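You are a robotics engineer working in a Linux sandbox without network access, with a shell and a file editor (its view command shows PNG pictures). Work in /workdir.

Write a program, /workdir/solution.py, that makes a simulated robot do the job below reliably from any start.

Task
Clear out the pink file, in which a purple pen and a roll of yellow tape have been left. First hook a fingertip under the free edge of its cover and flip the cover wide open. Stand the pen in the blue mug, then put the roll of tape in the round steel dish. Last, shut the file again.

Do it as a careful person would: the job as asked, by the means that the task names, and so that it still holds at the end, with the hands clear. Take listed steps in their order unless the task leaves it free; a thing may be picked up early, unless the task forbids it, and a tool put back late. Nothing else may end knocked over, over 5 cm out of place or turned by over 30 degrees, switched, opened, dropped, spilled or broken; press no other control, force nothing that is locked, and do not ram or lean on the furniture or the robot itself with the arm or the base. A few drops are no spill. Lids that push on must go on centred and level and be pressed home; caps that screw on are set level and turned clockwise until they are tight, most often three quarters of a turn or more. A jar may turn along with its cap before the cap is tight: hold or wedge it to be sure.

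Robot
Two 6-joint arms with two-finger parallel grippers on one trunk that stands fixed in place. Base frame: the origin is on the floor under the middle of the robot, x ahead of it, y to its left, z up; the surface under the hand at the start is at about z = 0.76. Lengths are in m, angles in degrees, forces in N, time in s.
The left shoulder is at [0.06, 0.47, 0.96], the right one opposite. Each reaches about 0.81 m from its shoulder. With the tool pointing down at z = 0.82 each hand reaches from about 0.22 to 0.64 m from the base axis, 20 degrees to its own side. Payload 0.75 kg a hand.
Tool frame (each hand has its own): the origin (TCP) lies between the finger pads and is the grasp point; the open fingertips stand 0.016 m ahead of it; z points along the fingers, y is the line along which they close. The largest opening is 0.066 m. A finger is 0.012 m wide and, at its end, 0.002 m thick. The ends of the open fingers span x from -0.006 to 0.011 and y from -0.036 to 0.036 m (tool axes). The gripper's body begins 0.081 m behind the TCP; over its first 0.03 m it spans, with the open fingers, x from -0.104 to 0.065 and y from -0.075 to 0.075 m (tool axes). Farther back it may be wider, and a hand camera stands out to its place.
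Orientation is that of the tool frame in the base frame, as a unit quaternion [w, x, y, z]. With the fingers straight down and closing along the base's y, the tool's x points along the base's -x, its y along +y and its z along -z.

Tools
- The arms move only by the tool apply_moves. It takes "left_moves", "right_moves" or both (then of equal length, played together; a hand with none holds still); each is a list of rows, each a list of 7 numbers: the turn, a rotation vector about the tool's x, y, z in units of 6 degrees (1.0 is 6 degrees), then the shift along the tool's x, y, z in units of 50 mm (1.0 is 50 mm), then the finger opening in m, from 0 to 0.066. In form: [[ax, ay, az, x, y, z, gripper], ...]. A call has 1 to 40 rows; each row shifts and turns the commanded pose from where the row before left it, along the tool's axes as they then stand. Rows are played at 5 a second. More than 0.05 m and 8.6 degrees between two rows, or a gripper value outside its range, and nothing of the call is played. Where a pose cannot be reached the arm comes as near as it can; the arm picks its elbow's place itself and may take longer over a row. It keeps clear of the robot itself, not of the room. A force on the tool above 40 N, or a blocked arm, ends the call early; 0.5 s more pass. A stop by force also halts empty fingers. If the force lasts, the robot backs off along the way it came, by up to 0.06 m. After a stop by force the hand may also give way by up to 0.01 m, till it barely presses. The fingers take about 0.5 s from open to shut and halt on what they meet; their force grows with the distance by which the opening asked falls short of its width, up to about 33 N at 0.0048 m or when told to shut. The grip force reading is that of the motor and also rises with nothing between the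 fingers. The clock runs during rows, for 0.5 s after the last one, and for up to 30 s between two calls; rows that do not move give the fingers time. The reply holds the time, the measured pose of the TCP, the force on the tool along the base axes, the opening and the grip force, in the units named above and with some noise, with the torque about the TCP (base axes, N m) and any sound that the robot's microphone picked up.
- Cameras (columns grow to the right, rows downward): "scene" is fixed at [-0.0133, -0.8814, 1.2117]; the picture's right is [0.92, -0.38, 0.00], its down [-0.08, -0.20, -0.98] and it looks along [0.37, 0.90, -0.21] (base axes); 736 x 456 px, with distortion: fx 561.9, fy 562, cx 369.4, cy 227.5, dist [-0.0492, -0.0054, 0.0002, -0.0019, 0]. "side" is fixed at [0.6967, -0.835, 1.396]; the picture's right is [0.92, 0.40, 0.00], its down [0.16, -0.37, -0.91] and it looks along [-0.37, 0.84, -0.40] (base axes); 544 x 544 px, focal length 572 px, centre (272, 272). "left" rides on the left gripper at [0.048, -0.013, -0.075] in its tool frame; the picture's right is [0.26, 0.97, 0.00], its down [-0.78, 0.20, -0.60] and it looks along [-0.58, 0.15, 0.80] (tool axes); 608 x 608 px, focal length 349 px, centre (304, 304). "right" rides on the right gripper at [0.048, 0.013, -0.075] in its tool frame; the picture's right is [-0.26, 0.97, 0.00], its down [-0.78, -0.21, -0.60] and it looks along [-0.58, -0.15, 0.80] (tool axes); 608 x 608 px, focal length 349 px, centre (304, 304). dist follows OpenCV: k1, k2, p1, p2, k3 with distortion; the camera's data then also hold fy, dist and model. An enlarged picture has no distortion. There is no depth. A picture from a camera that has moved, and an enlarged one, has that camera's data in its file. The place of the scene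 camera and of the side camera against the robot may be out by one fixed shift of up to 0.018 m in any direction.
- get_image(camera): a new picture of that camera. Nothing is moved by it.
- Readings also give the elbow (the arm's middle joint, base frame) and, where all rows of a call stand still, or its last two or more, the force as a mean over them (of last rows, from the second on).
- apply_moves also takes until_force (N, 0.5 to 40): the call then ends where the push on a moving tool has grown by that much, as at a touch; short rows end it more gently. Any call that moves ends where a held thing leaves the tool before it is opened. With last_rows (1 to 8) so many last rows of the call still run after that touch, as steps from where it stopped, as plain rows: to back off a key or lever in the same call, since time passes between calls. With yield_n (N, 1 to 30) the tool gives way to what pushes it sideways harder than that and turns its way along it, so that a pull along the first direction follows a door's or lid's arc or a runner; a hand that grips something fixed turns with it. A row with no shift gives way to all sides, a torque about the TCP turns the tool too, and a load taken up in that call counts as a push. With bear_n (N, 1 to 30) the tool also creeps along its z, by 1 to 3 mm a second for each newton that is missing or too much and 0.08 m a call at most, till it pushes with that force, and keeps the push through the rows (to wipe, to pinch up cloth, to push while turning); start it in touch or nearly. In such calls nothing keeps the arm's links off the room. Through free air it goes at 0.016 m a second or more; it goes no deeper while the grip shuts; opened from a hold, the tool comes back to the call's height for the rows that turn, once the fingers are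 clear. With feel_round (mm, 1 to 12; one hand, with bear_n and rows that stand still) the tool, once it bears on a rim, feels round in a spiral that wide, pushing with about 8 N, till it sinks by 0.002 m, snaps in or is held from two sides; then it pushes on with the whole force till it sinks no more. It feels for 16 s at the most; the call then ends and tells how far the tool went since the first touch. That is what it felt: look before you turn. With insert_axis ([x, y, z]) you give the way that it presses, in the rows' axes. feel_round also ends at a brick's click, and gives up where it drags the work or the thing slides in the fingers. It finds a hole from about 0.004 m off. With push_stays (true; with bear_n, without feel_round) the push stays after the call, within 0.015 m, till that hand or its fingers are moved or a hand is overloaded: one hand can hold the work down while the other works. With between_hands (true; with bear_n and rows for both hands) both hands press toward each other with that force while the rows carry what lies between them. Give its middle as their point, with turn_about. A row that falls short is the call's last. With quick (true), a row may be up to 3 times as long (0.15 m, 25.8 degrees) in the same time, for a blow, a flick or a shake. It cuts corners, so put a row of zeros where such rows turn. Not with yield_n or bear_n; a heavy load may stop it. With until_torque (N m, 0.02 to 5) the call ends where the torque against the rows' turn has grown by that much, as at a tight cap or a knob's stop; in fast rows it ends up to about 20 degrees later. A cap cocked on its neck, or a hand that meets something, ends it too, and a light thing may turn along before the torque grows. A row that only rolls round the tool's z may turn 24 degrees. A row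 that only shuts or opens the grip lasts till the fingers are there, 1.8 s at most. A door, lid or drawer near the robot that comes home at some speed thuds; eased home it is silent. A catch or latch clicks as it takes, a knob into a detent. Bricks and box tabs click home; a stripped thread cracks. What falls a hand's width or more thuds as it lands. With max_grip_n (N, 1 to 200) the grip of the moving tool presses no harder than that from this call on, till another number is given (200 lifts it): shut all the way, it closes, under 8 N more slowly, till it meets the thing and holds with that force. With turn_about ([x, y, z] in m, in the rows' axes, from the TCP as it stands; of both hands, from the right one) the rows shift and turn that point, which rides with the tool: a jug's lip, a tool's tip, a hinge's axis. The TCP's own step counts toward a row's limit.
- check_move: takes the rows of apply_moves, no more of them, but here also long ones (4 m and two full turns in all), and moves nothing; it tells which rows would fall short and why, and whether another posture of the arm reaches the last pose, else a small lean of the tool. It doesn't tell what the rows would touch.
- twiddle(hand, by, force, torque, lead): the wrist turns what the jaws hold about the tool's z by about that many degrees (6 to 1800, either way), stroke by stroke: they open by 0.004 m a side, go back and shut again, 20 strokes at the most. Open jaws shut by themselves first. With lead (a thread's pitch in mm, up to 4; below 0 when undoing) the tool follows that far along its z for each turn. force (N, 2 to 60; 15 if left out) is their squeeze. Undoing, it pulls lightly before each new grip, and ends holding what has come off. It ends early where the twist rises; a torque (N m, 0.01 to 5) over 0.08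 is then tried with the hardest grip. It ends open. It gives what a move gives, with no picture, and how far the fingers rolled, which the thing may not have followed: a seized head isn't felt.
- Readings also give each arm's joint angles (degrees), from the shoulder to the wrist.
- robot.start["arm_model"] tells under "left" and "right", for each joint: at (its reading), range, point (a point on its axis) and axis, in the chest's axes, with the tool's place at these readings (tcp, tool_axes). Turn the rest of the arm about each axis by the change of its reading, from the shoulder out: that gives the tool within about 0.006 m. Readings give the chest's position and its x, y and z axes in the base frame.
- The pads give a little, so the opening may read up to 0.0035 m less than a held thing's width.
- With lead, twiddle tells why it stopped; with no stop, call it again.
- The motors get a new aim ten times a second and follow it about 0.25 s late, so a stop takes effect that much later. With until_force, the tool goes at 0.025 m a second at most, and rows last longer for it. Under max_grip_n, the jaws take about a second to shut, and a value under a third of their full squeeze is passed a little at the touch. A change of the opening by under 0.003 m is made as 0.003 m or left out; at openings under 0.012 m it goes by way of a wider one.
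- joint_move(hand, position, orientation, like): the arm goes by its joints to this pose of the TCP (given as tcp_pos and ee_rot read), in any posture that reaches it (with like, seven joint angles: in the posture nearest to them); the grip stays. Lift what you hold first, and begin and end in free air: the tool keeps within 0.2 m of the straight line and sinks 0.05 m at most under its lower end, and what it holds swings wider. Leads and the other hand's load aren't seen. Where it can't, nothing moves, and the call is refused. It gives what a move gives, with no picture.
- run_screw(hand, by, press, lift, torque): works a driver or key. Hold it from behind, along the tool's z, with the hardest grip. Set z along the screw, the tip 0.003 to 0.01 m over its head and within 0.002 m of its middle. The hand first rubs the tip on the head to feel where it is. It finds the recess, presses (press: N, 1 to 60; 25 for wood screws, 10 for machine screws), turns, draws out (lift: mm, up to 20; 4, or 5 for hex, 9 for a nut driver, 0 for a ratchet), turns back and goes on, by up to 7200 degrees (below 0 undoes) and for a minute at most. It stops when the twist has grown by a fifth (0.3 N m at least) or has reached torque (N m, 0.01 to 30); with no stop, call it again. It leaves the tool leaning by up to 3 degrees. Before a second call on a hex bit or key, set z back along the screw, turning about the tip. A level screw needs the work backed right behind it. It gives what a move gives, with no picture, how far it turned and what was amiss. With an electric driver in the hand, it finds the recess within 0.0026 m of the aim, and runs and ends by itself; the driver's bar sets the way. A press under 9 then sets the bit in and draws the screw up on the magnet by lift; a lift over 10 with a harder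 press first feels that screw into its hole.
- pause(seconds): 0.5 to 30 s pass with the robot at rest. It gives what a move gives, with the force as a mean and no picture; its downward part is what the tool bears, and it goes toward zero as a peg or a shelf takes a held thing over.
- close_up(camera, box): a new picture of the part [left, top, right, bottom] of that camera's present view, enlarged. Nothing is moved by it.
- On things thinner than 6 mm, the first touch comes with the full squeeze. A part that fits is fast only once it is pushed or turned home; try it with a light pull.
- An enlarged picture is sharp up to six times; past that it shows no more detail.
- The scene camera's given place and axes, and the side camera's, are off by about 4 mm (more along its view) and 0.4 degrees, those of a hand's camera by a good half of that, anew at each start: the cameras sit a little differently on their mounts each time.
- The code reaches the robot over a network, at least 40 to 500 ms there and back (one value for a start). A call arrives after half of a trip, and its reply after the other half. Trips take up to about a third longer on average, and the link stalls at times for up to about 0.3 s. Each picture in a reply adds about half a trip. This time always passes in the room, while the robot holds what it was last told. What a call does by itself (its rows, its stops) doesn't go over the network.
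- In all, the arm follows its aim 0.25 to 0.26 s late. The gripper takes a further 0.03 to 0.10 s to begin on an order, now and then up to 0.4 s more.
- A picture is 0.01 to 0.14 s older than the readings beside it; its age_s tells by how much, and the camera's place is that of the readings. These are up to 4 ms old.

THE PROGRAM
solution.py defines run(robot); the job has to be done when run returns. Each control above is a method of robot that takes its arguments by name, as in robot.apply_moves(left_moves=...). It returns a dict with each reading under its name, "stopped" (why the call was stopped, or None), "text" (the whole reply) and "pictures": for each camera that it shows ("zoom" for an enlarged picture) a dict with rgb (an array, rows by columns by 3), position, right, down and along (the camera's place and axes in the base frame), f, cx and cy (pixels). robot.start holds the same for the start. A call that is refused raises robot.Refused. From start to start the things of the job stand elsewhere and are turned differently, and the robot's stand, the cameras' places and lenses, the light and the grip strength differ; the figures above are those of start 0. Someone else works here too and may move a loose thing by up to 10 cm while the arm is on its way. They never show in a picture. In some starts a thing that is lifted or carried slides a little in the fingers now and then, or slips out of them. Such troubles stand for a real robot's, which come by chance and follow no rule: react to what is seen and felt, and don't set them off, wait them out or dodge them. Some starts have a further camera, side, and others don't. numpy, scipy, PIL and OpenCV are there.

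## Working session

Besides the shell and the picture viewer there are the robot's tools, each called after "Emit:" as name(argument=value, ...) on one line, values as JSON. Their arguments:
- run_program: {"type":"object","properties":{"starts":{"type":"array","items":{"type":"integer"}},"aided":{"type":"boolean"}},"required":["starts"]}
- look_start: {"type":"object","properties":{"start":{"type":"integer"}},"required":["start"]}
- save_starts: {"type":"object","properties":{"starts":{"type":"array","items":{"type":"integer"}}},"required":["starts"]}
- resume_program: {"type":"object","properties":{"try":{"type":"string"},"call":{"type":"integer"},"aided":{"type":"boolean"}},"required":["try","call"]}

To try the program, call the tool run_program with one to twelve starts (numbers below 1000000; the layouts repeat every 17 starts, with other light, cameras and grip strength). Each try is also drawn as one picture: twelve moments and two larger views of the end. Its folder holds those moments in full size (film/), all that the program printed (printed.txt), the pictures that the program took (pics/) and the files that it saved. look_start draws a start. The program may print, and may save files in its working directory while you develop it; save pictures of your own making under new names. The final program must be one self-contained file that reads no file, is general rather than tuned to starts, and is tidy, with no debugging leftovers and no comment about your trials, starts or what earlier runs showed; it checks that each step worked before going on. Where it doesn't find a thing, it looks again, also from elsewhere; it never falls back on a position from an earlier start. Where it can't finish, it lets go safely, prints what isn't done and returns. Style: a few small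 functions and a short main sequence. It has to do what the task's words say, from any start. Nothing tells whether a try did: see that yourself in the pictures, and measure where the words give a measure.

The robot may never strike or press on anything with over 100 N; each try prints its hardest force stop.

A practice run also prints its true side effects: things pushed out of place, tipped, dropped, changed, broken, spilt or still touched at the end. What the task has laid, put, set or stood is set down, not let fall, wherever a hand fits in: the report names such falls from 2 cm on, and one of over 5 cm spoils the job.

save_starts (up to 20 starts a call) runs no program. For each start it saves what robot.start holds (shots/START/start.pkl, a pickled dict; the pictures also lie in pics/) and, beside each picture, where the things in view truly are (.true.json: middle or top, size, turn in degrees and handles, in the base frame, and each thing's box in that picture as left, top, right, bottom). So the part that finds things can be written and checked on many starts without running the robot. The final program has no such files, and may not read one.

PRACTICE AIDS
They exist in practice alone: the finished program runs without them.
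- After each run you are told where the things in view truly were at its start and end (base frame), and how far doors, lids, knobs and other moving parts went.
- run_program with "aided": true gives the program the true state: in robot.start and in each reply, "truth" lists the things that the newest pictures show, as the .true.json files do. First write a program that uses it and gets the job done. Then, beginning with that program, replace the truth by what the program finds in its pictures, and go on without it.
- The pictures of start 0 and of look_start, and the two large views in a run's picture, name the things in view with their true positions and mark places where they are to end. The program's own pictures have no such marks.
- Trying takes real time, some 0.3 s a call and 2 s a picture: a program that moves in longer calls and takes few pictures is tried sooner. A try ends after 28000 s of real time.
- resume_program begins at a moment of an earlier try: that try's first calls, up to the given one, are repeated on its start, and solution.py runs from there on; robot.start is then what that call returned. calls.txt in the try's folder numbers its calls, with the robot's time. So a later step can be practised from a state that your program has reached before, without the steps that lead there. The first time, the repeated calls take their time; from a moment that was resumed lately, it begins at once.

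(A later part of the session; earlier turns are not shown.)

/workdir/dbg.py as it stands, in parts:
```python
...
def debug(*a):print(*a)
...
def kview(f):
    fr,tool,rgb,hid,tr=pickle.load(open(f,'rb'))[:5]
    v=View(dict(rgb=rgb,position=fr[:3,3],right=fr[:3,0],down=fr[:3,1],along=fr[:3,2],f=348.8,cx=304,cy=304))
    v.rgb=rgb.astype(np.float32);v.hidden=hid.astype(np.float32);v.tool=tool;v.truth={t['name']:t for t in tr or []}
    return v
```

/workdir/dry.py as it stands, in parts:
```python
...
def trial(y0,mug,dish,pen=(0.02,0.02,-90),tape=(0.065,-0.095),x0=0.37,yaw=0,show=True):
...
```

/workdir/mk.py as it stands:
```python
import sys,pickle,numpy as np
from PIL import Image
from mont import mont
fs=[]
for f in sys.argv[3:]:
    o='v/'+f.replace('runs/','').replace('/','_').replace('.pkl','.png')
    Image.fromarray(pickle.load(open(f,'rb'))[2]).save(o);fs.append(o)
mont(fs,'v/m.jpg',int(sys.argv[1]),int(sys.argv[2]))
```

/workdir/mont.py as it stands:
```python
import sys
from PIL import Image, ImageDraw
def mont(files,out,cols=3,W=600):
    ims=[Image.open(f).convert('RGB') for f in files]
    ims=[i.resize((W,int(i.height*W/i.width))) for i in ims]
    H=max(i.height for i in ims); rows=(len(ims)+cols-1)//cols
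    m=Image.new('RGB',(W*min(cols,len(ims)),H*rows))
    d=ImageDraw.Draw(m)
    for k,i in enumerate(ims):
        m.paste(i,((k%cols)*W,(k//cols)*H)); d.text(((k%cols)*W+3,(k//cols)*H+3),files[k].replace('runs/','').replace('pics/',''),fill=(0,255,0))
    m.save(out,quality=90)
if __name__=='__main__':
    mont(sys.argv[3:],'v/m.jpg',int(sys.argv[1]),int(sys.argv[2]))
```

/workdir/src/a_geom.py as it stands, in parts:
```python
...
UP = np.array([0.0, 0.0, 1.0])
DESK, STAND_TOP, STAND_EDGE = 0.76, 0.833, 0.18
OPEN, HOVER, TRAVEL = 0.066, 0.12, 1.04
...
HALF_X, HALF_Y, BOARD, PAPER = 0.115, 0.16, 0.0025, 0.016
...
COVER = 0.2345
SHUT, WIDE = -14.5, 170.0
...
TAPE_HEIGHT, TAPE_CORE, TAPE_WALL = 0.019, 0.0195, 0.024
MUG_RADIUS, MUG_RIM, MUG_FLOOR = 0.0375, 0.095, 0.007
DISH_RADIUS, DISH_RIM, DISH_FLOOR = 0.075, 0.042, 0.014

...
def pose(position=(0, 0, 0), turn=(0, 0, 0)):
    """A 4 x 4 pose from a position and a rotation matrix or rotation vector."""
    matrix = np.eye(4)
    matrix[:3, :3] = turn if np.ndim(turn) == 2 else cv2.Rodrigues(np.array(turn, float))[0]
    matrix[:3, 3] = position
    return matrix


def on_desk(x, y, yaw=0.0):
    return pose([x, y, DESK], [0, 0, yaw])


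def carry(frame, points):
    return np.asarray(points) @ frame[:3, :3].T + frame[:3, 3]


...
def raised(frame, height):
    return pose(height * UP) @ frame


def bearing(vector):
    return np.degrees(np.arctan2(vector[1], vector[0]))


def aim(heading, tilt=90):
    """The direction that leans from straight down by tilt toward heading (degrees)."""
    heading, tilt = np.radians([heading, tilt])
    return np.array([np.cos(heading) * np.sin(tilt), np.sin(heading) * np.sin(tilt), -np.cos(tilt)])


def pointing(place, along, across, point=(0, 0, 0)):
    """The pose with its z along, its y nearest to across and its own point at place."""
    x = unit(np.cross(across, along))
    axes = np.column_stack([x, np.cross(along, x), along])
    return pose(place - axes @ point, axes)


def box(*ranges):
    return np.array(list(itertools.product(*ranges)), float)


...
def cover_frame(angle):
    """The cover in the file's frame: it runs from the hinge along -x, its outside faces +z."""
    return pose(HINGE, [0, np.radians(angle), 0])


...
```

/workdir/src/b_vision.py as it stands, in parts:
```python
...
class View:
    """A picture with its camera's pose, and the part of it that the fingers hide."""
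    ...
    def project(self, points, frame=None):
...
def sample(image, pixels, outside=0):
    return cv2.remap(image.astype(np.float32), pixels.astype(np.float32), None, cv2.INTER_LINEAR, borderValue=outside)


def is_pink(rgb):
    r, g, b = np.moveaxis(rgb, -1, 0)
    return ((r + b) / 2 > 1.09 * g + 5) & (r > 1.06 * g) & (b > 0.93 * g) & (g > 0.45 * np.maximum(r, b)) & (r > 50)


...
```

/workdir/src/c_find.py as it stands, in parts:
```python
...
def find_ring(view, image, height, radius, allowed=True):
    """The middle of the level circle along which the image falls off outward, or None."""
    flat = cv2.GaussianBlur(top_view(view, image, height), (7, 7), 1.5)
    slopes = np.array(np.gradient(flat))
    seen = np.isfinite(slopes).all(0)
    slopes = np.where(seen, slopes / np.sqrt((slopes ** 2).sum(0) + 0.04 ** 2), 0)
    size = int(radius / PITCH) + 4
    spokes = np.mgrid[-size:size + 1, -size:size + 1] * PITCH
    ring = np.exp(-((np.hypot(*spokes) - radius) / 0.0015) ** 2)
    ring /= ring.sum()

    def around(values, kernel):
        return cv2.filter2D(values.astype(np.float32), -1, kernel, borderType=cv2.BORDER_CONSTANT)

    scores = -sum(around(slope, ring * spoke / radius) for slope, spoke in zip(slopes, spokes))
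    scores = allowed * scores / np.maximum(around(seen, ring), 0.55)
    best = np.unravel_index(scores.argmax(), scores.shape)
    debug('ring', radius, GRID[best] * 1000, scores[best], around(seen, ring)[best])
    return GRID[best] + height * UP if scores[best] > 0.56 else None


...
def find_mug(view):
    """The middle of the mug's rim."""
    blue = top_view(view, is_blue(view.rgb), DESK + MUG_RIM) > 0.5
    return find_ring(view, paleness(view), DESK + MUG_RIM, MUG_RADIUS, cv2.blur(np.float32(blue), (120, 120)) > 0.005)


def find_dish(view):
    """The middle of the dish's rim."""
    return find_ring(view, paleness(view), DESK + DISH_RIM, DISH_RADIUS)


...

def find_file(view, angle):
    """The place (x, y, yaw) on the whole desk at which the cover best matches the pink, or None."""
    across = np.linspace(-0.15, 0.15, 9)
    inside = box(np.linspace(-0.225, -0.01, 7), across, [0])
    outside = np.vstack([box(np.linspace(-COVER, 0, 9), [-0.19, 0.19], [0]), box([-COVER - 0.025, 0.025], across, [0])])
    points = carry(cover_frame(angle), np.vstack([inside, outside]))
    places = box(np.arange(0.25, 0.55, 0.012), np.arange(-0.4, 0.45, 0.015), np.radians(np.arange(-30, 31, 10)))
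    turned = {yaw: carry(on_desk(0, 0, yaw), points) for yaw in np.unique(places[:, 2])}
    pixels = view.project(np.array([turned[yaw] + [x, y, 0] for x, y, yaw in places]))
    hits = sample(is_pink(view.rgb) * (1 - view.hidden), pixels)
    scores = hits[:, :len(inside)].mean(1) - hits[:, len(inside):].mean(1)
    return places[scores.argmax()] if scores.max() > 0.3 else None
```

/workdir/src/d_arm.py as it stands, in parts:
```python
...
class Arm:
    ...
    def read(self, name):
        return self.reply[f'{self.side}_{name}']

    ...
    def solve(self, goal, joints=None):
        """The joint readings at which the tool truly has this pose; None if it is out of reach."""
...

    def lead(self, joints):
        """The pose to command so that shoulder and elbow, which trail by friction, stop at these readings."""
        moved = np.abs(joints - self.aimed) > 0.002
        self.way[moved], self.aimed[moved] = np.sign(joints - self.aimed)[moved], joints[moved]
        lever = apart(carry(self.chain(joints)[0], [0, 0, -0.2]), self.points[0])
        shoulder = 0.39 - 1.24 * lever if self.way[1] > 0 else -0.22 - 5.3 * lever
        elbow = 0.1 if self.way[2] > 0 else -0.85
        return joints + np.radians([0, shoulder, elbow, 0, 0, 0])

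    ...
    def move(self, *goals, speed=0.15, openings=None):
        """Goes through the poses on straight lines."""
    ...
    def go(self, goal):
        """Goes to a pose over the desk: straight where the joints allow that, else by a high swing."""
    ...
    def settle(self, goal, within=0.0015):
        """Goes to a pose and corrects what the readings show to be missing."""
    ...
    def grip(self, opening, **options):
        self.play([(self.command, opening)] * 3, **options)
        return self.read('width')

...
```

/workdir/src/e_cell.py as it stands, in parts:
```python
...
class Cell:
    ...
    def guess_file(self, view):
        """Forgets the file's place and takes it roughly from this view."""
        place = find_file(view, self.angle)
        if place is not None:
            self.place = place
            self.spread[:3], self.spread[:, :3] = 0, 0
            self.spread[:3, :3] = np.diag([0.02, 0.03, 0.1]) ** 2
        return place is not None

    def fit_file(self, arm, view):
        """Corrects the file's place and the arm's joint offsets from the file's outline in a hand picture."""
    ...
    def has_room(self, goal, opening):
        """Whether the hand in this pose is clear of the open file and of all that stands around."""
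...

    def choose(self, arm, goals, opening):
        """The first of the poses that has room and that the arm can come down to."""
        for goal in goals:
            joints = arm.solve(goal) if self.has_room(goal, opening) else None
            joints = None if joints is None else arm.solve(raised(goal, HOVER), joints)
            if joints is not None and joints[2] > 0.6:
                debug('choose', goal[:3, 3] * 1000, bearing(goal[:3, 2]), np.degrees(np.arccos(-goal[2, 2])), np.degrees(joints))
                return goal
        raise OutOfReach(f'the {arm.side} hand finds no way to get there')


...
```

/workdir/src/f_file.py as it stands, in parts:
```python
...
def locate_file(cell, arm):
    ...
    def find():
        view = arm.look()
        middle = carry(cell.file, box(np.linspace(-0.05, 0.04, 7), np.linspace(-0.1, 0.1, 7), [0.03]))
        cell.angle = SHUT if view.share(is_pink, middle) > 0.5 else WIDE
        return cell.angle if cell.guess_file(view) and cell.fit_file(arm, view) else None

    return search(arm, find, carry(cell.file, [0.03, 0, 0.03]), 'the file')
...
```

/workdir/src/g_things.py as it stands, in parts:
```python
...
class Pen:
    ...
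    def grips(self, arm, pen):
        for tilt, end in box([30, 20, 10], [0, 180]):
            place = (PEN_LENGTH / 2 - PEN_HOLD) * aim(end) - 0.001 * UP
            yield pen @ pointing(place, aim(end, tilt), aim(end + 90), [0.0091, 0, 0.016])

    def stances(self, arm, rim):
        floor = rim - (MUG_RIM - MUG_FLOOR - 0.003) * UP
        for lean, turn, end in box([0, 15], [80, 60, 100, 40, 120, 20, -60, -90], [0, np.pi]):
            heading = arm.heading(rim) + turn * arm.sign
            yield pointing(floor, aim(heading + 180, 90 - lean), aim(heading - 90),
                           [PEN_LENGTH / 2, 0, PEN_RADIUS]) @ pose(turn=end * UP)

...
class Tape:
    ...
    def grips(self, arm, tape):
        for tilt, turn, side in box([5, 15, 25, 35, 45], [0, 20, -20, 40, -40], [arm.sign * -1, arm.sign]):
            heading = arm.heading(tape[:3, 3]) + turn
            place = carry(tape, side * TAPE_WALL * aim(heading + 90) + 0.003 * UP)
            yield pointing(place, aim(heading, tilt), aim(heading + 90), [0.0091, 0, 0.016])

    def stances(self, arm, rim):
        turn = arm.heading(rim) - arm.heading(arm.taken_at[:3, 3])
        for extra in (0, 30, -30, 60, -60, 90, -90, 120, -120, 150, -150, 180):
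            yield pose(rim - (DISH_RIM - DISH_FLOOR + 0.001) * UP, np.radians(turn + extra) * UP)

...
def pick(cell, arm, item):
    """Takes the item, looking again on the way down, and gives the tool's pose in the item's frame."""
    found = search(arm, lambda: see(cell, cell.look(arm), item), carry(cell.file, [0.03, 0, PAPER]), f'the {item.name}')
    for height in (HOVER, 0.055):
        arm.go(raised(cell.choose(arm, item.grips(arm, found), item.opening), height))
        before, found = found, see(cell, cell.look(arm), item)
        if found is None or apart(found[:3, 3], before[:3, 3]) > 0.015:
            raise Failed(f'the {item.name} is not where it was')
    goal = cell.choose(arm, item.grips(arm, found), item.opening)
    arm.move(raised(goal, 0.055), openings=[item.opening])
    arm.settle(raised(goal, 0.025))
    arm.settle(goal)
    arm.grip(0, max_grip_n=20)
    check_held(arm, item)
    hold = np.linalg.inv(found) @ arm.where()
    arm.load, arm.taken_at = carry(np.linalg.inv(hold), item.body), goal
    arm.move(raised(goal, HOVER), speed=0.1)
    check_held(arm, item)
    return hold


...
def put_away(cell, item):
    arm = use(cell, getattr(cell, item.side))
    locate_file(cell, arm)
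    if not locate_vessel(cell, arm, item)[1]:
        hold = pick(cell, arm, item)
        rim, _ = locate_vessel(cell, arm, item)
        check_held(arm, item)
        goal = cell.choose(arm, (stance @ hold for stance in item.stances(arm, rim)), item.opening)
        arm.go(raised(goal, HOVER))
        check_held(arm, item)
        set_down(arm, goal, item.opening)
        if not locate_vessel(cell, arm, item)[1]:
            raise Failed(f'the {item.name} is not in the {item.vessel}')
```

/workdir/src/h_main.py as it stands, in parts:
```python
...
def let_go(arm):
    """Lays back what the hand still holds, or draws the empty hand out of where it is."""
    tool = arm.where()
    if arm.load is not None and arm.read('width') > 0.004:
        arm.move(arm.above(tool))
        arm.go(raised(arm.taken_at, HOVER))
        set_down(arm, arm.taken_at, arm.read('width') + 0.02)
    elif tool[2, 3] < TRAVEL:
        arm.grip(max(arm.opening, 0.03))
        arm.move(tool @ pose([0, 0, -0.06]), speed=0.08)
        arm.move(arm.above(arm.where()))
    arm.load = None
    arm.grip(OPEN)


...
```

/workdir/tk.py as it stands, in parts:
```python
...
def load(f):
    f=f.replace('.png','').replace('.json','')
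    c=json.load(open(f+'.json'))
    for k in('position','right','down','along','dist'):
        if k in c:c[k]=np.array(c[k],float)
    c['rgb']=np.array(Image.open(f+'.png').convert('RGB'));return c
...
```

```bash
cd /workdir; cut -c1-200 runs/012_start1/log.txt | head -90
```

```text
   truth mug blue [313. 448. 767.] 101.0 None tcp left [302.9 214.  978.9] t 2.5
   truth insulating tape [435.  55. 785.] -90.0 0 tcp left [302.9 214.  978.9] t 2.5
   truth parts dish [ 263. -145.  774.] 22.0 None tcp left [302.9 214.  978.9] t 2.5
   truth lever arch file [370. 150. 797.] -180.0 0 tcp left [302.9 214.  978.9] t 2.5
look 1 left t=2.5 at [302.9 214.  978.9]
look 2 left t=3.9 at [323.2 210.8 941.5]
fingers [ 3.1  0.2 -0.7] 0.65
look 3 left t=3.9 at [323.2 210.8 941.5]
fit left [-0.6  1.   3.3] [-1.4 -9.8 -2. ] 0.98 0.44
look 4 right t=11.3 at [304.6  18.3 943.8]
look 5 right t=13.2 at [331.2  55.6 913.7]
fingers [ 2.1  0.8 -6.3] 0.65
look 6 right t=13.2 at [331.2  55.6 913.7]
fit right [ 0.2  2.2 -4.9] [-1.  21.4 -0.2] 0.96 1.39
DONE find the file [362.6 151.   55.9]
look 7 right t=15.1 at [327.4  30.4 926.7]
fit right [ 0.1 -0.1 -3.1] [-2.7  8.2  0.1] 1.0 0.7
look 8 right t=19.0 at [274.8 -25.  883.3]
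fit right [-0.6  1.5  0.9] [ 4.3 -4.1 -0.6] 0.98 6.38
settle [-2.3  1.9 -3. ] [-0.3 -0.5  0.1 -1.3  0.3  0.8]
settle [-0.1 -0.3  0.1] [ 0.1  0.  -0.1 -0.6 -0.2  0.5]
look 9 right t=21.5 at [266.6  -2.3 820.2]
fit right [ 0.  -0.1 -0. ] [-0.1  0.2 -0.2] 0.96 0.34
settle [-2.4  1.1 -1.9] [-0.2 -0.3  0.  -0.9  0.   0.5]
settle [-1.7 -0.2 -0.9] [-0.  -0.1 -0.1 -0.7 -0.3  0.5]
settle [-0.2 -0.1  0.8] [ 0.3  0.   0.1 -0.9 -0.8  0.7]
   truth insulating tape [434.  58. 785.] -91.0 0 tcp right [484.   12.6 976.5] t 34.3
   truth lever arch file [370. 153. 797.] 179.0 0 tcp right [484.   12.6 976.5] t 34.3
look 10 right t=52.3 at [329.8  28.4 922.7]
fit right [ -0.1  -0.1 -19.6] [-137.6  119.     1.4] 0.89 37.19
DONE open the file [321.8 131.8 -11. ]
   truth pen [390. 173. 781.] -91.0 0 tcp right [ 302.8 -496.9 1147.8] t 56.8
look 11 left t=59.5 at [288.7 209.2 957.3]
fit left [-1.1 -0.5  7. ] [-89.  -24.    2.9] 0.09 11.42
look 12 left t=61.0 at [242.1 228.9 957.7]
fit left [-1.  -0.1  7.1] [-90.1 -23.8   2.5] 0.12 8.99
look 13 left t=62.8 at [379.8 209.1 958.6]
fit left [-0.2  0.4 13.1] [-59.9 -56.6   3.2] 0.92 14.0
look 14 left t=65.4 at [262.3 457.5 986.1]
fit left [ 0.4  0.4 -0.4] [ 6.3  7.6 -4. ] 0.94 16.81
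ring 0.04 [304. 450.   0.] 0.87 0.93
purple 0.0
vessel [304. 450. 855.] False
look 15 left t=67.1 at [ 206.4  459.2 1018.4]
fit left [0.1 0.2 0.3] [-17.2  -0.8   5.7] 0.99 24.71
ring 0.04 [313. 462.   0.] 0.63 1.0
purple 0.0
vessel [313. 462. 855.] False
look 16 left t=70.0 at [338.6 237.8 944.1]
fit left [-0.5 -0.1  0.1] [-2.8 -0.4  2.9] 0.93 8.41
pen 11.12 84.43 715
see pen [408.5 194.1 776. ] -86.73
choose [406.5 230.1 793.4] -86.73 30.0 [ 26.6  10.4 111.3  34.6  49.6 -88.4]
look 17 left t=73.4 at [408.6 227.7 919.3]
fit left [-0.1  0.  -0. ] [0.4 0.4 0.3] 0.6 0.43
pen 9.87 56.9 501
pen 10.79 61.97 591
TROUBLE the pen is not where it was
look 18 left t=83.4 at [342.6 237.7 957.3]
fit left [-0.1 -0.1 16.7] [ -86.3 -118.4    0.2] 0.94 24.79
look 19 left t=86.1 at [ 216.7  460.6 1019.5]
fit left [ 0.7  1.1 -0.5] [-3.   5.5 -4.2] 0.72 64.54
ring 0.04 [314. 464.   0.] 0.46 1.0
look 20 left t=87.4 at [ 203.3  456.5 1019.3]
fit left [ 0.6  1.  -0.4] [-3.2  5.9 -3.7] 0.6 56.44
ring 0.04 [314. 464.   0.] 0.48 1.0
look 21 left t=90.2 at [ 213.2  549.4 1020.3]
fit left [0. 0. 0.] [0. 0. 0.] 0.0 0.0
ring 0.04 [522. 690.   0.] 0.48 1.0
look 22 left t=92.5 at [ 359.9  455.  1020.8]
fit left [ 0.6  0.2 -0.4] [-1.7  7.7 -0.7] 0.75 41.95
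ring 0.04 [316. 464.   0.] 0.92 0.58
purple 0.0
vessel [316. 464. 855.] False
look 23 left t=95.2 at [311.  252.6 943.1]
fit left [ 0.3  0.5 -0.8] [-21.3  11.1   1.3] 0.48 166.49
pen 11.6 85.6 737
see pen [411.2 193.5 776. ] -86.25
TROUBLE the left hand finds no way to get there
look 24 left t=103.2 at [309.8 250.7 958.2]
fit left [-0.3 -0.1  7.9] [-81.1 -31.9   1.2] 0.12 8.39
look 25 left t=104.9 at [380.8 210.2 956.9]
fit left [-0.   0.1  6.6] [-44.5 -33.5   0.5] 0.91 5.08
look 26 left t=107.8 at [ 217.2  464.5 1021.9]
fit left [ 0.3  0.4 -0.1] [-5.   2.6 -1.1] 0.97 20.19
ring 0.04 [311. 469.   0.] 0.63 1.0
purple 0.0
vessel [311. 469. 855.] False
look 27 left t=110.8 at [346.5 245.5 944.2]
fit left [-0.3 -0.1  0.2] [-1.   0.4  1.3] 0.93 4.05
```

```bash
cd /workdir; python3 mk.py 4 400 runs/012_start1/v{10,11,13,14,15,16,17,22}.pkl
```

```text
(no output)
```

View /workdir/v/m.jpg

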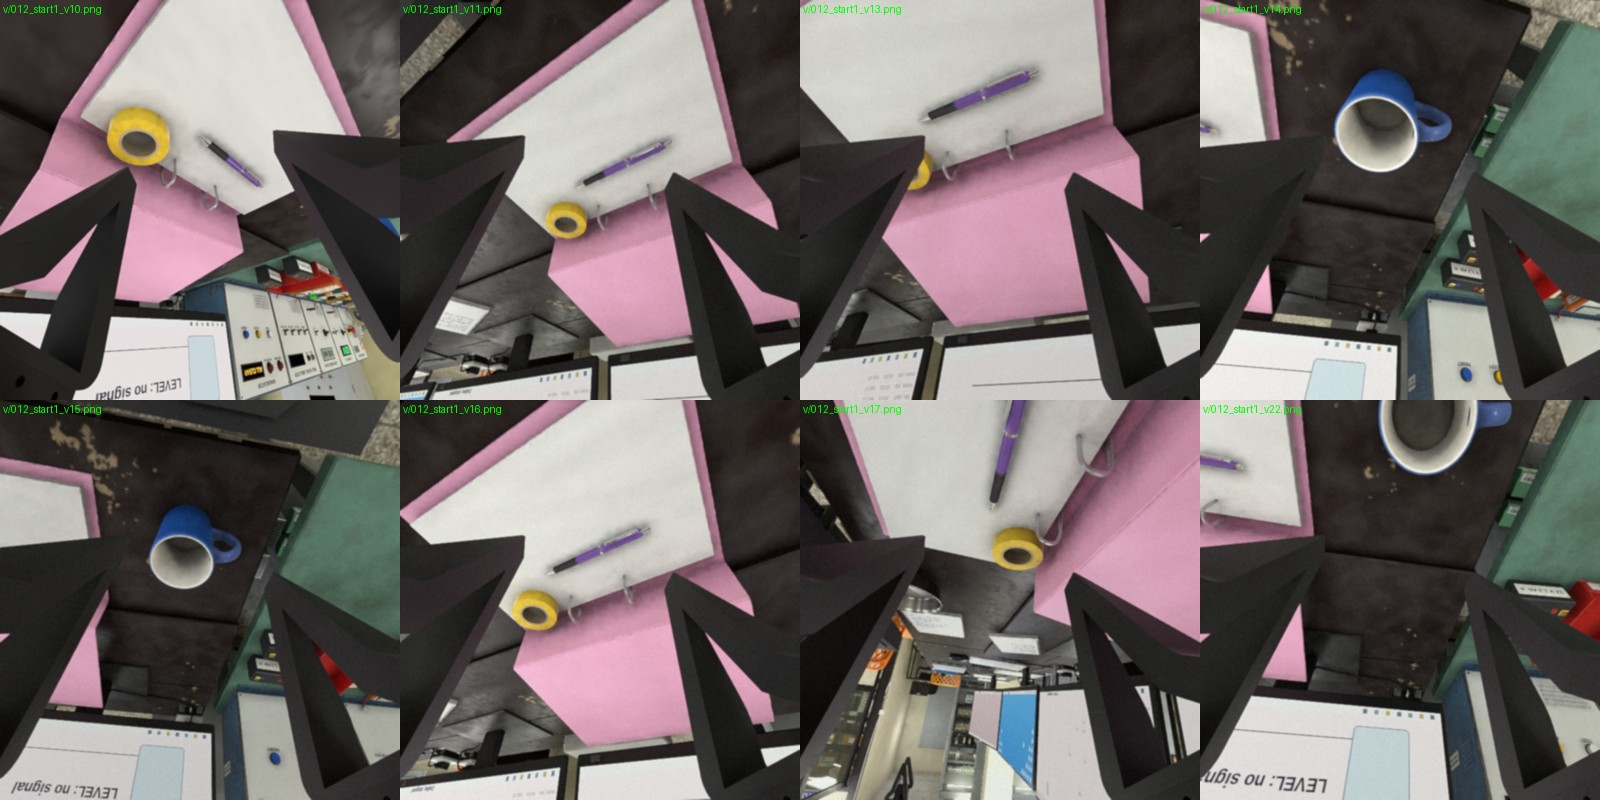

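```bash
cd /workdir; python3 - <<'E'
p='src/c_find.py';s=open(p).read()
i=s.index('def find_file')
s=s[:i]+'''def find_file(view, angle):
    """The place (x, y, yaw) on the whole desk that best matches the pink of the cover and the paper's white, or None."""
    across, cover = np.linspace(-0.15, 0.15, 9), cover_frame(angle)
    pink = is_pink(view.rgb)
    pale = ~pink & (view.rgb.min(-1) > 0.7 * np.median(view.rgb[pink].min(-1))) if pink.any() else pink
    cues = [(carry(cover, box(np.linspace(-0.225, -0.01, 7), across, [0])), 1.3 * pink - 1),
            (carry(cover, box(np.linspace(-COVER, 0, 9), [-0.18, 0.18], [0])), -0.5 * pink),
            (carry(cover, box([-COVER - 0.02, 0.02 if angle == SHUT else -COVER - 0.03], across, [0])), -0.5 * pink)]
    if angle == WIDE:
        cues.append((box(np.linspace(-0.095, 0.08, 6), 0.92 * across, [PAPER]), 1.3 * pale - 1))
    places = box(np.arange(0.25, 0.55, 0.012), np.arange(-0.4, 0.45, 0.015), np.radians(np.arange(-30, 31, 7.5)))
    scores = 0
    for points, worth in cues:
        turned = {yaw: carry(on_desk(0, 0, yaw), points) for yaw in np.unique(places[:, 2])}
        pixels = view.project(np.array([turned[yaw] + [x, y, 0] for x, y, yaw in places]))
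        scores = scores + sample(worth * (1 - view.hidden), pixels).mean(1)
    debug('guess', places[scores.argmax()] * 1000, scores.max())
    return places[scores.argmax()] if scores.max() > 0.08 else None
'''
open(p,'w').write(s)
E
cat > t20.py <<'E'
from dbg import *
import dbg
np.set_printoptions(precision=0)
for s in(1,2,9):
  for h in('right','left'):
    for k in 'P0123':
        v=kview(f'runs/011_start{s}/{h}{k}.pkl');t0=time.time();print(s,h,k,end=' ');find_file(v,SHUT if k=='P' else WIDE)
for s in range(17):
    st=pickle.load(open(f'shots/{s}/start.pkl','rb'));print(s,end=' ');t0=time.time();find_file(View(st['pictures']['scene']),SHUT)
print(time.time()-t0)
log=[];dbg.debug=lambda *a:log.append(round(float(a[3]),2))
for s in(1,2,5,9,13):
  for k in (2,3):
    v=kview(f'runs/011_start{s}/left{k}.pkl');log.clear()
    for r in(0.0355,0.0365,0.0375,0.0385,0.0395):dbg.MUG_RADIUS=r;find_mug(v)
    a=list(log);log.clear()
    v=kview(f'runs/011_start{s}/right{k}.pkl')
    for r in(0.073,0.074,0.075,0.076,0.077):dbg.DISH_RADIUS=r;find_dish(v)
    print(s,k,a,log)
E
python3 t20.py
```

```text
1 right P guess [382. 155.   0.] 0.21128164
1 right 0 guess [370. 155.   0.] 0.32063496
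1 right 1 guess [370. 155.   0.] 0.29074076
1 right 2 guess [370. 155.   0.] 0.2636098
1 right 3 guess [358. 140.   0.] 0.2550264
1 left P guess [370. 140.   0.] 0.20952383
1 left 0 guess [370. 140.   0.] 0.3850199
1 left 1 guess [334. 155.   0.] 0.30238098
1 left 2 guess [370. 155.   0.] 0.10269873
1 left 3 guess [382. 155.   0.] 0.05238095
2 right P guess [ 370. -145.    0.] 0.20485494
2 right 0 guess [ 370. -130.    0.] 0.39312378
2 right 1 guess [ 370. -100. -131.] 0.2910652
2 right 2 guess [ 370. -145.    0.] 0.07698412
2 right 3 guess [ 382. -145.    0.] 0.043666296
2 left P guess [ 382. -130.    0.] 0.20000002
2 left 0 guess [ 370. -145.    0.] 0.30211645
2 left 1 guess [ 370. -145.    0.] 0.2616072
2 left 2 guess [ 370. -145.    0.] 0.32380942
2 left 3 guess [ 370. -145.    0.] 0.30317453
9 right P guess [370. 110.   0.] 0.22380954
9 right 0 guess [370. 110.   0.] 0.31976977
9 right 1 guess [ 370.  140. -131.] 0.2595238
9 right 2 guess [370. 110.   0.] 0.24206345
9 right 3 guess [358. 110.   0.] 0.25139403
9 left P guess [370. 110.   0.] 0.21339288
9 left 0 guess [370. 110.   0.] 0.32910058
9 left 1 guess [370. 110.   0.] 0.17910054
9 left 2 guess [370.  95.   0.] 0.11349207
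9 left 3 guess [346. 110.   0.] 0.070634924
0 guess [370. 170.   0.] 0.24444434
1 guess [382. 140.   0.] 0.2722221
2 guess [ 370. -160.    0.] 0.25488812
3 guess [ 370. -130.    0.] 0.22770715
4 guess [382. 155.   0.] 0.23234582
5 guess [ 370. -145.    0.] 0.24552941
6 guess [370. 170.   0.] 0.17025271
7 guess [382. 215.   0.] 0.2615613
8 guess [382. 185.   0.] 0.19388011
9 guess [358.  80.   0.] 0.17732352
10 guess [394. 170.   0.] 0.21600081
11 guess [ 370. -115.    0.] 0.11776249
12 guess [358. 170.   0.] 0.03083923
13 guess [346. 155.   0.] 0.25891763
14 guess [382. 155.   0.] 0.25980893
15 guess [382. 140.   0.] 0.2374999
16 guess [382. 125.   0.] 0.24444434
0.21217727661132812
1 2 [0.34, 0.33, 0.71, 0.92, 0.97] [0.71, 0.89, 0.92, 0.9, 0.83]
1 3 [0.32, 0.33, 0.72, 0.93, 0.97] [0.56, 0.67, 0.7, 0.69, 0.65]
2 2 [0.41, 0.46, 0.61, 0.87, 0.96] [0.66, 0.81, 0.92, 0.95, 0.95]
2 3 [0.4, 0.49, 0.7, 0.9, 0.97] [0.65, 0.81, 0.91, 0.95, 0.95]
5 2 [0.52, 0.56, 0.66, 0.77, 0.84] [0.75, 0.87, 0.94, 0.96, 0.95]
5 3 [0.65, 0.7, 0.73, 0.74, 0.74] [0.75, 0.87, 0.94, 0.96, 0.95]
9 2 [0.4, 0.4, 0.6, 0.88, 0.96] [0.59, 0.82, 0.93, 0.95, 0.91]
9 3 [0.43, 0.43, 0.56, 0.86, 0.96] [0.61, 0.83, 0.94, 0.96, 0.9]
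13 2 [0.52, 0.52, 0.56, 0.86, 0.96] [0.54, 0.81, 0.94, 0.97, 0.94]
13 3 [0.5, 0.49, 0.63, 0.87, 0.96] [0.52, 0.77, 0.92, 0.97, 0.95]
```

```bash
cd /workdir; python3 - <<'E'
def sub(p,*pairs):
    s=open(p).read()
    for a,b in zip(pairs[::2],pairs[1::2]):
        assert a in s,(p,a)
        s=s.replace(a,b)
    open(p,'w').write(s)
sub('src/a_geom.py','= 0.0375,','= 0.039,','= 0.075, 0.042','= 0.0755, 0.042','''def bearing(''','''def backed(tool, distance):
    return tool @ pose([0, 0, -distance])


def bearing(''')
sub('src/c_find.py','scores.max() > 0.08','scores.max() > 0.02','scores[best] > 0.56','scores[best] > 0.6')
sub('src/e_cell.py','np.diag([0.02, 0.03, 0.1])','np.diag([0.04, 0.04, 0.15])',
'''    def choose(self, arm, goals, opening):
        """The first of the poses that has room and that the arm can come down to."""
        for goal in goals:
            joints = arm.solve(goal) if self.has_room(goal, opening) else None
            joints = None if joints is None else arm.solve(raised(goal, HOVER), joints)
            if joints is not None and joints[2] > 0.6:
''','''    def choose(self, arm, goals, opening, away):
        """The first of the poses that has room and that the arm can get to from away(pose, distance)."""
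        for goal in goals:
            way = [away(goal, distance) for distance in (0, 0.02, 0.05, HOVER)]
            if all(self.has_room(step, opening) for step in way) and all(map(arm.reaches, way)):
                joints = arm.solve(goal)
''','''        joints = arm.solve(goal)
        if joints is not None and joints[2] > 0.7 and goal[0, 3] > STAND_EDGE:''','''        if goal[0, 3] > STAND_EDGE and arm.reaches(goal):''',
'''                joints = arm.solve(goal)
''','','np.degrees(joints))','np.degrees(arm.solve(goal)))')
sub('src/d_arm.py','''    def lead(self''','''    def reaches(self, goal):
        """Whether the arm gets to this pose with its elbow still well bent."""
        joints = self.solve(goal)
        return joints is not None and joints[2] > 0.7

    def lead(self''')
sub('src/f_file.py','''        return cell.angle if cell.guess_file(view) and cell.fit_file(arm, view) else None
''','''        cell.spread[:3, :3] += np.diag([0.01, 0.01, 0.04]) ** 2
        found = cell.fit_file(arm, view) or cell.guess_file(view) and cell.fit_file(arm, view)
        return cell.angle if found else None
''')
sub('src/g_things.py','''    for height in (HOVER, 0.055):
        arm.go(raised(cell.choose(arm, item.grips(arm, found), item.opening), height))
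''','''    for distance in (HOVER, 0.06):
        arm.go(backed(cell.choose(arm, item.grips(arm, found), item.opening, backed), distance))
''','''    goal = cell.choose(arm, item.grips(arm, found), item.opening)
    arm.move(raised(goal, 0.055), openings=[item.opening])
    arm.settle(raised(goal, 0.025))
''','''    goal = cell.choose(arm, item.grips(arm, found), item.opening, backed)
    arm.grip(item.opening)
    arm.settle(backed(goal, 0.03))
''','''    arm.move(raised(goal, HOVER), speed=0.1)
    check_held''','''    arm.move(raised(goal, 0.01), raised(backed(goal, HOVER), 0.01), speed=0.1)
    check_held''','''item.stances(arm, rim)), item.opening)''','''item.stances(arm, rim)), item.opening, raised)''',
'''            place = carry(tape, side * TAPE_WALL * aim(heading + 90) + 0.003 * UP)
            yield pointing(place, aim(heading, tilt), aim(heading + 90), [0.0091, 0, 0.016])''','''            place = carry(tape, side * TAPE_WALL * aim(heading + 90) + 0.015 * UP)
            yield pointing(place, aim(heading, tilt), aim(heading + 90), [0.0035, 0, 0.004])''')
sub('src/h_main.py','tool @ pose([0, 0, -0.06])','backed(tool, 0.06)')
E
cat > ed.py <<'E'
def sub(p,*pairs):
    s=open(p).read()
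    for a,b in zip(pairs[::2],pairs[1::2]):
        assert a in s,(p,a)
        s=s.replace(a,b)
    open(p,'w').write(s)
E
python3 - <<'E'
import sys;sys.path.insert(0,'/workdir')
from dry import *
for y0 in(-0.15,0.1,0.2):
    trial(y0,(0.31,y0+0.247),(0.26,y0-0.267))
E
python3 build.py -
```

```text
-0.15 [0.31, 0.1] [0.26, -0.42] ['All done.'] [('right', np.float64(1.04), np.float64(1.04)), ('right', np.float64(1.04), np.float64(1.04))]
      [390. -94. 793.] -90 30 [ 55.  58.  51.  23.  48. -48.]
      [299.  92. 877.] 24 60 [ 80.  36.  94. -59.  81. -49.]
      [ 425. -223.  795.] 31 5 [ 34.  29. 102.  -0.  44.   3.]
      [ 258. -393.  792.] 12 5 [ 22.   0. 153.  -2.  22.  13.]
0.1 [0.31, 0.35] [0.26, -0.17] ['All done.'] [('right', np.float64(1.04), np.float64(1.02)), ('right', np.float64(1.02), np.float64(1.04))]
      [390. 156. 793.] -90 30 [ 33.  29. 110.  49.  34. -97.]
      [303. 337. 877.] 54 60 [ 63.  17. 130. -52.  78. -30.]
      [418.  22. 796.] 52 15 [54. 53. 57. -1. 55.  3.]
      [ 242. -151.  793.] 54 15 [ 61.  17. 128.  -5.  21.  11.]
0.2 [0.31, 0.45] [0.26, -0.07] ['All done.'] [('right', np.float64(1.04), np.float64(1.01)), ('right', np.float64(1.01), np.float64(1.04))]
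      [390. 256. 793.] -90 30 [  19.   24.  121.   52.   37. -114.]
      [307. 435. 877.] 75 60 [ 45.  14. 135. -50.  78. -27.]
      [415. 119. 796.] 57 35 [59. 60. 49. -2. 36.  4.]
      [236. -67. 793.] 92 35 [  58.   24.  123.   82.   19. -111.]
```

Emit:
run_program(starts=[1,7], aided=true)

```text
start 1: the program ran to its end; ended at 192 s after 108 calls; force stops 0; side effects: none; picture: runs/013_start1/film.png
truly, at the start (base frame, m): file cover middle [0.371, 0.15, 0.807], turned to -14.5 degrees (shut -15.0, open 170.0); mug blue top [0.313, 0.448, 0.767], turned 101.0 degrees; insulating tape middle [0.435, 0.055, 0.785], turned -90.0 degrees; parts dish top [0.263, -0.145, 0.774], turned 22.0 degrees; mug middle [0.31, 0.466, 0.807], turned 101.0 degrees; spiral notebook middle [0.31, -0.41, 0.765], turned 6.0 degrees; lever arch file middle [0.37, 0.15, 0.797], turned -180.0 degrees
truly, at the end (base frame, m): file cover middle [0.372, 0.154, 0.807], turned to -14.5 degrees (shut -15.0, open 170.0); pen middle [0.302, 0.467, 0.833], turned -67.0 degrees; mug blue top [0.313, 0.448, 0.767], turned 101.0 degrees; insulating tape middle [0.264, -0.144, 0.783], turned -52.0 degrees; parts dish top [0.263, -0.145, 0.774], turned 23.0 degrees; mug middle [0.31, 0.466, 0.807], turned 101.0 degrees; spiral notebook middle [0.31, -0.41, 0.765], turned 6.0 degrees
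truly, parts that move: file cover turns from -15 (shut) to 170 (open) degrees: -14.5 at the start, -14.5 to 170 on the way, -14.5 at the end; left monitor power button slides from 0 (shut) to 2 (open) mm: -0 at the start, -0 to -0 on the way, -0 at the end
All done.

start 7: the program ran to its end; ended at 226 s after 137 calls; force stops 0; side effects: none; picture: runs/013_start7/film.png
truly, at the start (base frame, m): file cover middle [0.371, 0.2, 0.807], turned to -14.5 degrees (shut -15.0, open 170.0); mug blue top [0.345, 0.544, 0.767], turned -159.0 degrees; insulating tape middle [0.435, 0.105, 0.785], turned -90.0 degrees; parts dish top [0.355, -0.119, 0.774], turned -1.0 degrees; spiral notebook middle [0.31, -0.36, 0.765], turned 6.0 degrees; lever arch file middle [0.37, 0.2, 0.797], turned -180.0 degrees; mug middle [0.328, 0.538, 0.807], turned -159.0 degrees
truly, at the end (base frame, m): file cover middle [0.37, 0.203, 0.807], turned to -14.5 degrees (shut -15.0, open 170.0); pen middle [0.34, 0.549, 0.825], turned -52.0 degrees; mug blue top [0.345, 0.544, 0.767], turned -159.0 degrees; insulating tape middle [0.355, -0.129, 0.783], turned -50.0 degrees; parts dish top [0.355, -0.119, 0.774], turned -1.0 degrees; mug middle [0.328, 0.538, 0.807], turned -159.0 degrees; spiral notebook middle [0.31, -0.36, 0.765], turned 6.0 degrees
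truly, parts that move: file cover turns from -15 (shut) to 170 (open) degrees: -14.5 at the start, -14.5 to 170 on the way, -14.5 at the end; left monitor power button slides from 0 (shut) to 2 (open) mm: -0 at the start, -0 to -0 on the way, -0 at the end
Trouble: the pen is not in the hand.
All done.
```

```bash
cd /workdir; grep -v '^settle\|^ring\|^pen \|^fit' runs/013_start7/log.txt | cut -c1-170 | sed -n 12,120p
```

```text
guess [370. 155.   0.] 0.19
look 5 right t=12.6 at [329.8  42.2 913.7]
fingers [-1.8 -0.7 -1.2] 0.65
look 6 right t=12.6 at [329.8  42.2 913.7]
DONE find the file [380.6 201.7 -21.2]
look 7 right t=14.2 at [348.1  76.9 926.2]
look 8 right t=17.8 at [279.5  31.4 882.8]
look 9 right t=21.8 at [276.4  48.  818.1]
look 10 right t=51.8 at [342.8  79.5 920.6]
DONE open the file [374.8 205.3  -0. ]
   truth pen [389. 222. 781.] -91.0 0 tcp right [ 300.3 -497.  1150.6] t 56.2
look 11 left t=58.6 at [326.4 267.1 960.5]
look 12 left t=61.0 at [277.4 493.8 985.4]
purple 0.0
vessel [341. 551. 855.] False
look 13 left t=62.5 at [ 247.3  522.4 1020.4]
purple 0.0
vessel [339. 550. 855.] False
look 14 left t=65.4 at [323.1 271.4 944.6]
see pen [392.6 228.5 776. ] -90.95
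choose [393.2 264.7 793.4] -90.95 30.0 [  17.3   23.8  120.6   54.5   37.3 -115.6]
look 15 left t=68.8 at [397.6 323.9 902.7]
see pen [392.  227.5 776. ] -90.0
choose [392.  263.6 793.4] -90.0 30.0 [  17.5   23.5  121.1   55.3   36.7 -115.4]
look 16 left t=70.1 at [395.  294.8 851.3]
see pen [391.5 228.  776. ] -90.0
choose [391.5 264.1 793.4] -90.0 30.0 [  17.5   23.4  121.2   55.3   36.6 -115.6]
   truth pen [316. 230. 780.] -94.0 52 tcp left [393.8 279.2 824.3] t 72.8
   truth pen [298. 233. 782.] -93.0 90 tcp left [392.6 278.7 820.5] t 73.5
   truth pen [311. 232. 781.] -94.0 162 tcp left [385.1 261.9 794.5] t 78.9
   truth insulating tape [438. 105. 785.] -91.0 0 tcp left [385.1 261.9 794.5] t 78.9
   truth lever arch file [375. 201. 797.] 179.0 0 tcp left [385.1 261.9 794.5] t 78.9
held 0.0 8.0
TROUBLE the pen is not in the hand
   truth pen [306. 232. 781.] -93.0 179 tcp left [390.1 263.4 795.1] t 80.2
   truth insulating tape [432. 106. 785.] -91.0 0 tcp left [390.1 263.4 795.1] t 80.2
   truth lever arch file [368. 202. 797.] 179.0 0 tcp left [390.1 263.4 795.1] t 80.2
look 17 left t=89.2 at [324.8 269.6 957.7]
look 18 left t=91.8 at [ 246.  521. 1021.]
purple 0.0
vessel [341. 552. 855.] False
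look 19 left t=94.8 at [322.4 271.8 945.5]
see pen [305.8 238.  776. ] -92.86
choose [307.6 274.1 793.4] -92.86 30.0 [  20.6   15.   138.3   65.7   31.7 -128.2]
look 20 left t=98.1 at [313.7 332.7 901.4]
see pen [305.6 235.4 776. ] -92.2
choose [307.  271.5 793.4] -92.2 30.0 [  21.2   14.9  138.5   66.6   31.2 -127.8]
look 21 left t=99.5 at [310.8 301.8 851. ]
see pen [304.9 234.6 776. ] -92.12
choose [306.2 270.7 793.4] -92.12 30.0 [  21.5   14.8  138.6   66.8   31.  -127.8]
   truth pen [300. 231. 781.] -92.0 179 tcp left [301.9 269.5 795.4] t 108.9
held 11.2 18.6
   truth pen [312. 289. 896.] -93.0 179 tcp left [312.9 328.2 911. ] t 111.2
held 11.2 18.1
   truth pen [ 344.  541. 1021.] 15.0 155 tcp left [ 318.6  543.  1046.3] t 116.6
look 22 left t=116.6 at [ 318.6  543.  1046.3]
purple 0.01
vessel [341. 552. 855.] False
held 10.8 18.3
choose [338.3 537.2 875.8] 94.2 58.36 [ 19.1  16.6 130.1 -49.9  74.9 -31.4]
   truth pen [341. 542. 966.] -37.0 92 tcp left [338.7 536.  998.8] t 122.2
held 10.8 17.9
   truth pen [343. 541. 861.] -32.0 92 tcp left [340.2 535.  894.1] t 124.0
   truth pen [342. 541. 846.] -35.0 92 tcp left [340.  534.8 878.5] t 124.7
   truth pen [341. 542. 843.] -36.0 92 tcp left [338.6 536.1 875.5] t 125.5
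   truth pen [340. 549. 825.] -52.0 121 tcp left [338.9 536.4 874.9] t 126.8
look 23 left t=135.2 at [ 245.2  522.9 1019.5]
purple 0.11
vessel [341. 551. 855.] True
DONE stand the pen in the mug [369.7 209.2   4.7]
look 24 right t=141.8 at [339.9  82.7 920.9]
look 25 right t=144.2 at [ 308.2 -166.7  983.7]
vessel [ 361. -115.  802.] False
look 26 right t=145.6 at [ 295.2 -190.8  966. ]
vessel [ 361. -115.  802.] False
look 27 right t=149.0 at [338.3  82.5 907.9]
see tape [436. 112. 776.] 0.0
choose [416.2 125.5 796.3] 57.14 35.0 [59.6 62.  45.6 -4.2 40.   5.6]
look 28 right t=152.7 at [374.9  67.7 893.3]
see tape [436. 112. 776.] 0.0
choose [416.2 125.5 796.3] 57.14 35.0 [59.6 62.  45.5 -4.2 40.   5.6]
look 29 right t=156.2 at [394.8  96.2 844.6]
see tape [436. 113. 776.] 0.0
choose [416.1 126.5 796.3] 57.18 35.0 [59.7 62.3 45.1 -4.2 40.3  5.6]
   truth insulating tape [430. 109. 786.] -88.0 1 tcp right [415.7 127.6 796.7] t 164.8
held 17.3 17.5
   truth insulating tape [394.  50. 891.] -85.0 6 tcp right [379.5  67.9 902. ] t 166.8
held 15.8 16.2
   truth insulating tape [ 350. -156.  981.] -90.0 24 tcp right [ 343.3 -132.9  991.1] t 168.7
look 30 right t=168.7 at [ 343.3 -132.9  991.1]
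vessel [ 361. -115.  802.] False
held 15.8 16.3
choose [ 336.8 -108.5  793.7] 78.01 35.05 [  44.7   25.8  119.9   75.    21.1 -102.5]
   truth insulating tape [ 349. -120.  901.] -64.0 5 tcp right [ 333.6 -108.6  913.3] t 171.9
held 15.8 16.1
   truth insulating tape [ 350. -122.  796.] -61.0 9 tcp right [ 334.5 -109.6  808.2] t 173.7
   truth insulating tape [ 351. -119.  788.] -60.0 9 tcp right [ 335.1 -107.1  800.1] t 174.4
   truth insulating tape [ 355. -116.  789.] -61.0 10 tcp right [ 338.9 -104.2  800.1] t 175.9
   truth insulating tape [ 356. -126.  783.] -50.0 0 tcp right [ 344.6 -108.4  794.8] t 178.1
   truth insulating tape [ 355. -129.  783.] -50.0 0 tcp right [ 338.7 -108.4  913.9] t 180.2
look 31 right t=185.2 at [ 296.7 -190.4  967.5]
vessel [ 361. -114.  802.] True
DONE put the tape in the dish [370.6 208.    2.7]
look 32 right t=188.7 at [338.1  82.6 921.4]
look 33 right t=194.5 at [473.4  -1.2 978.3]
look 34 right t=196.2 at [532.5  23.3 869.4]
look 35 right t=221.7 at [337.   82.5 922. ]
DONE shut the file [371.4 206.1  11.8]
```

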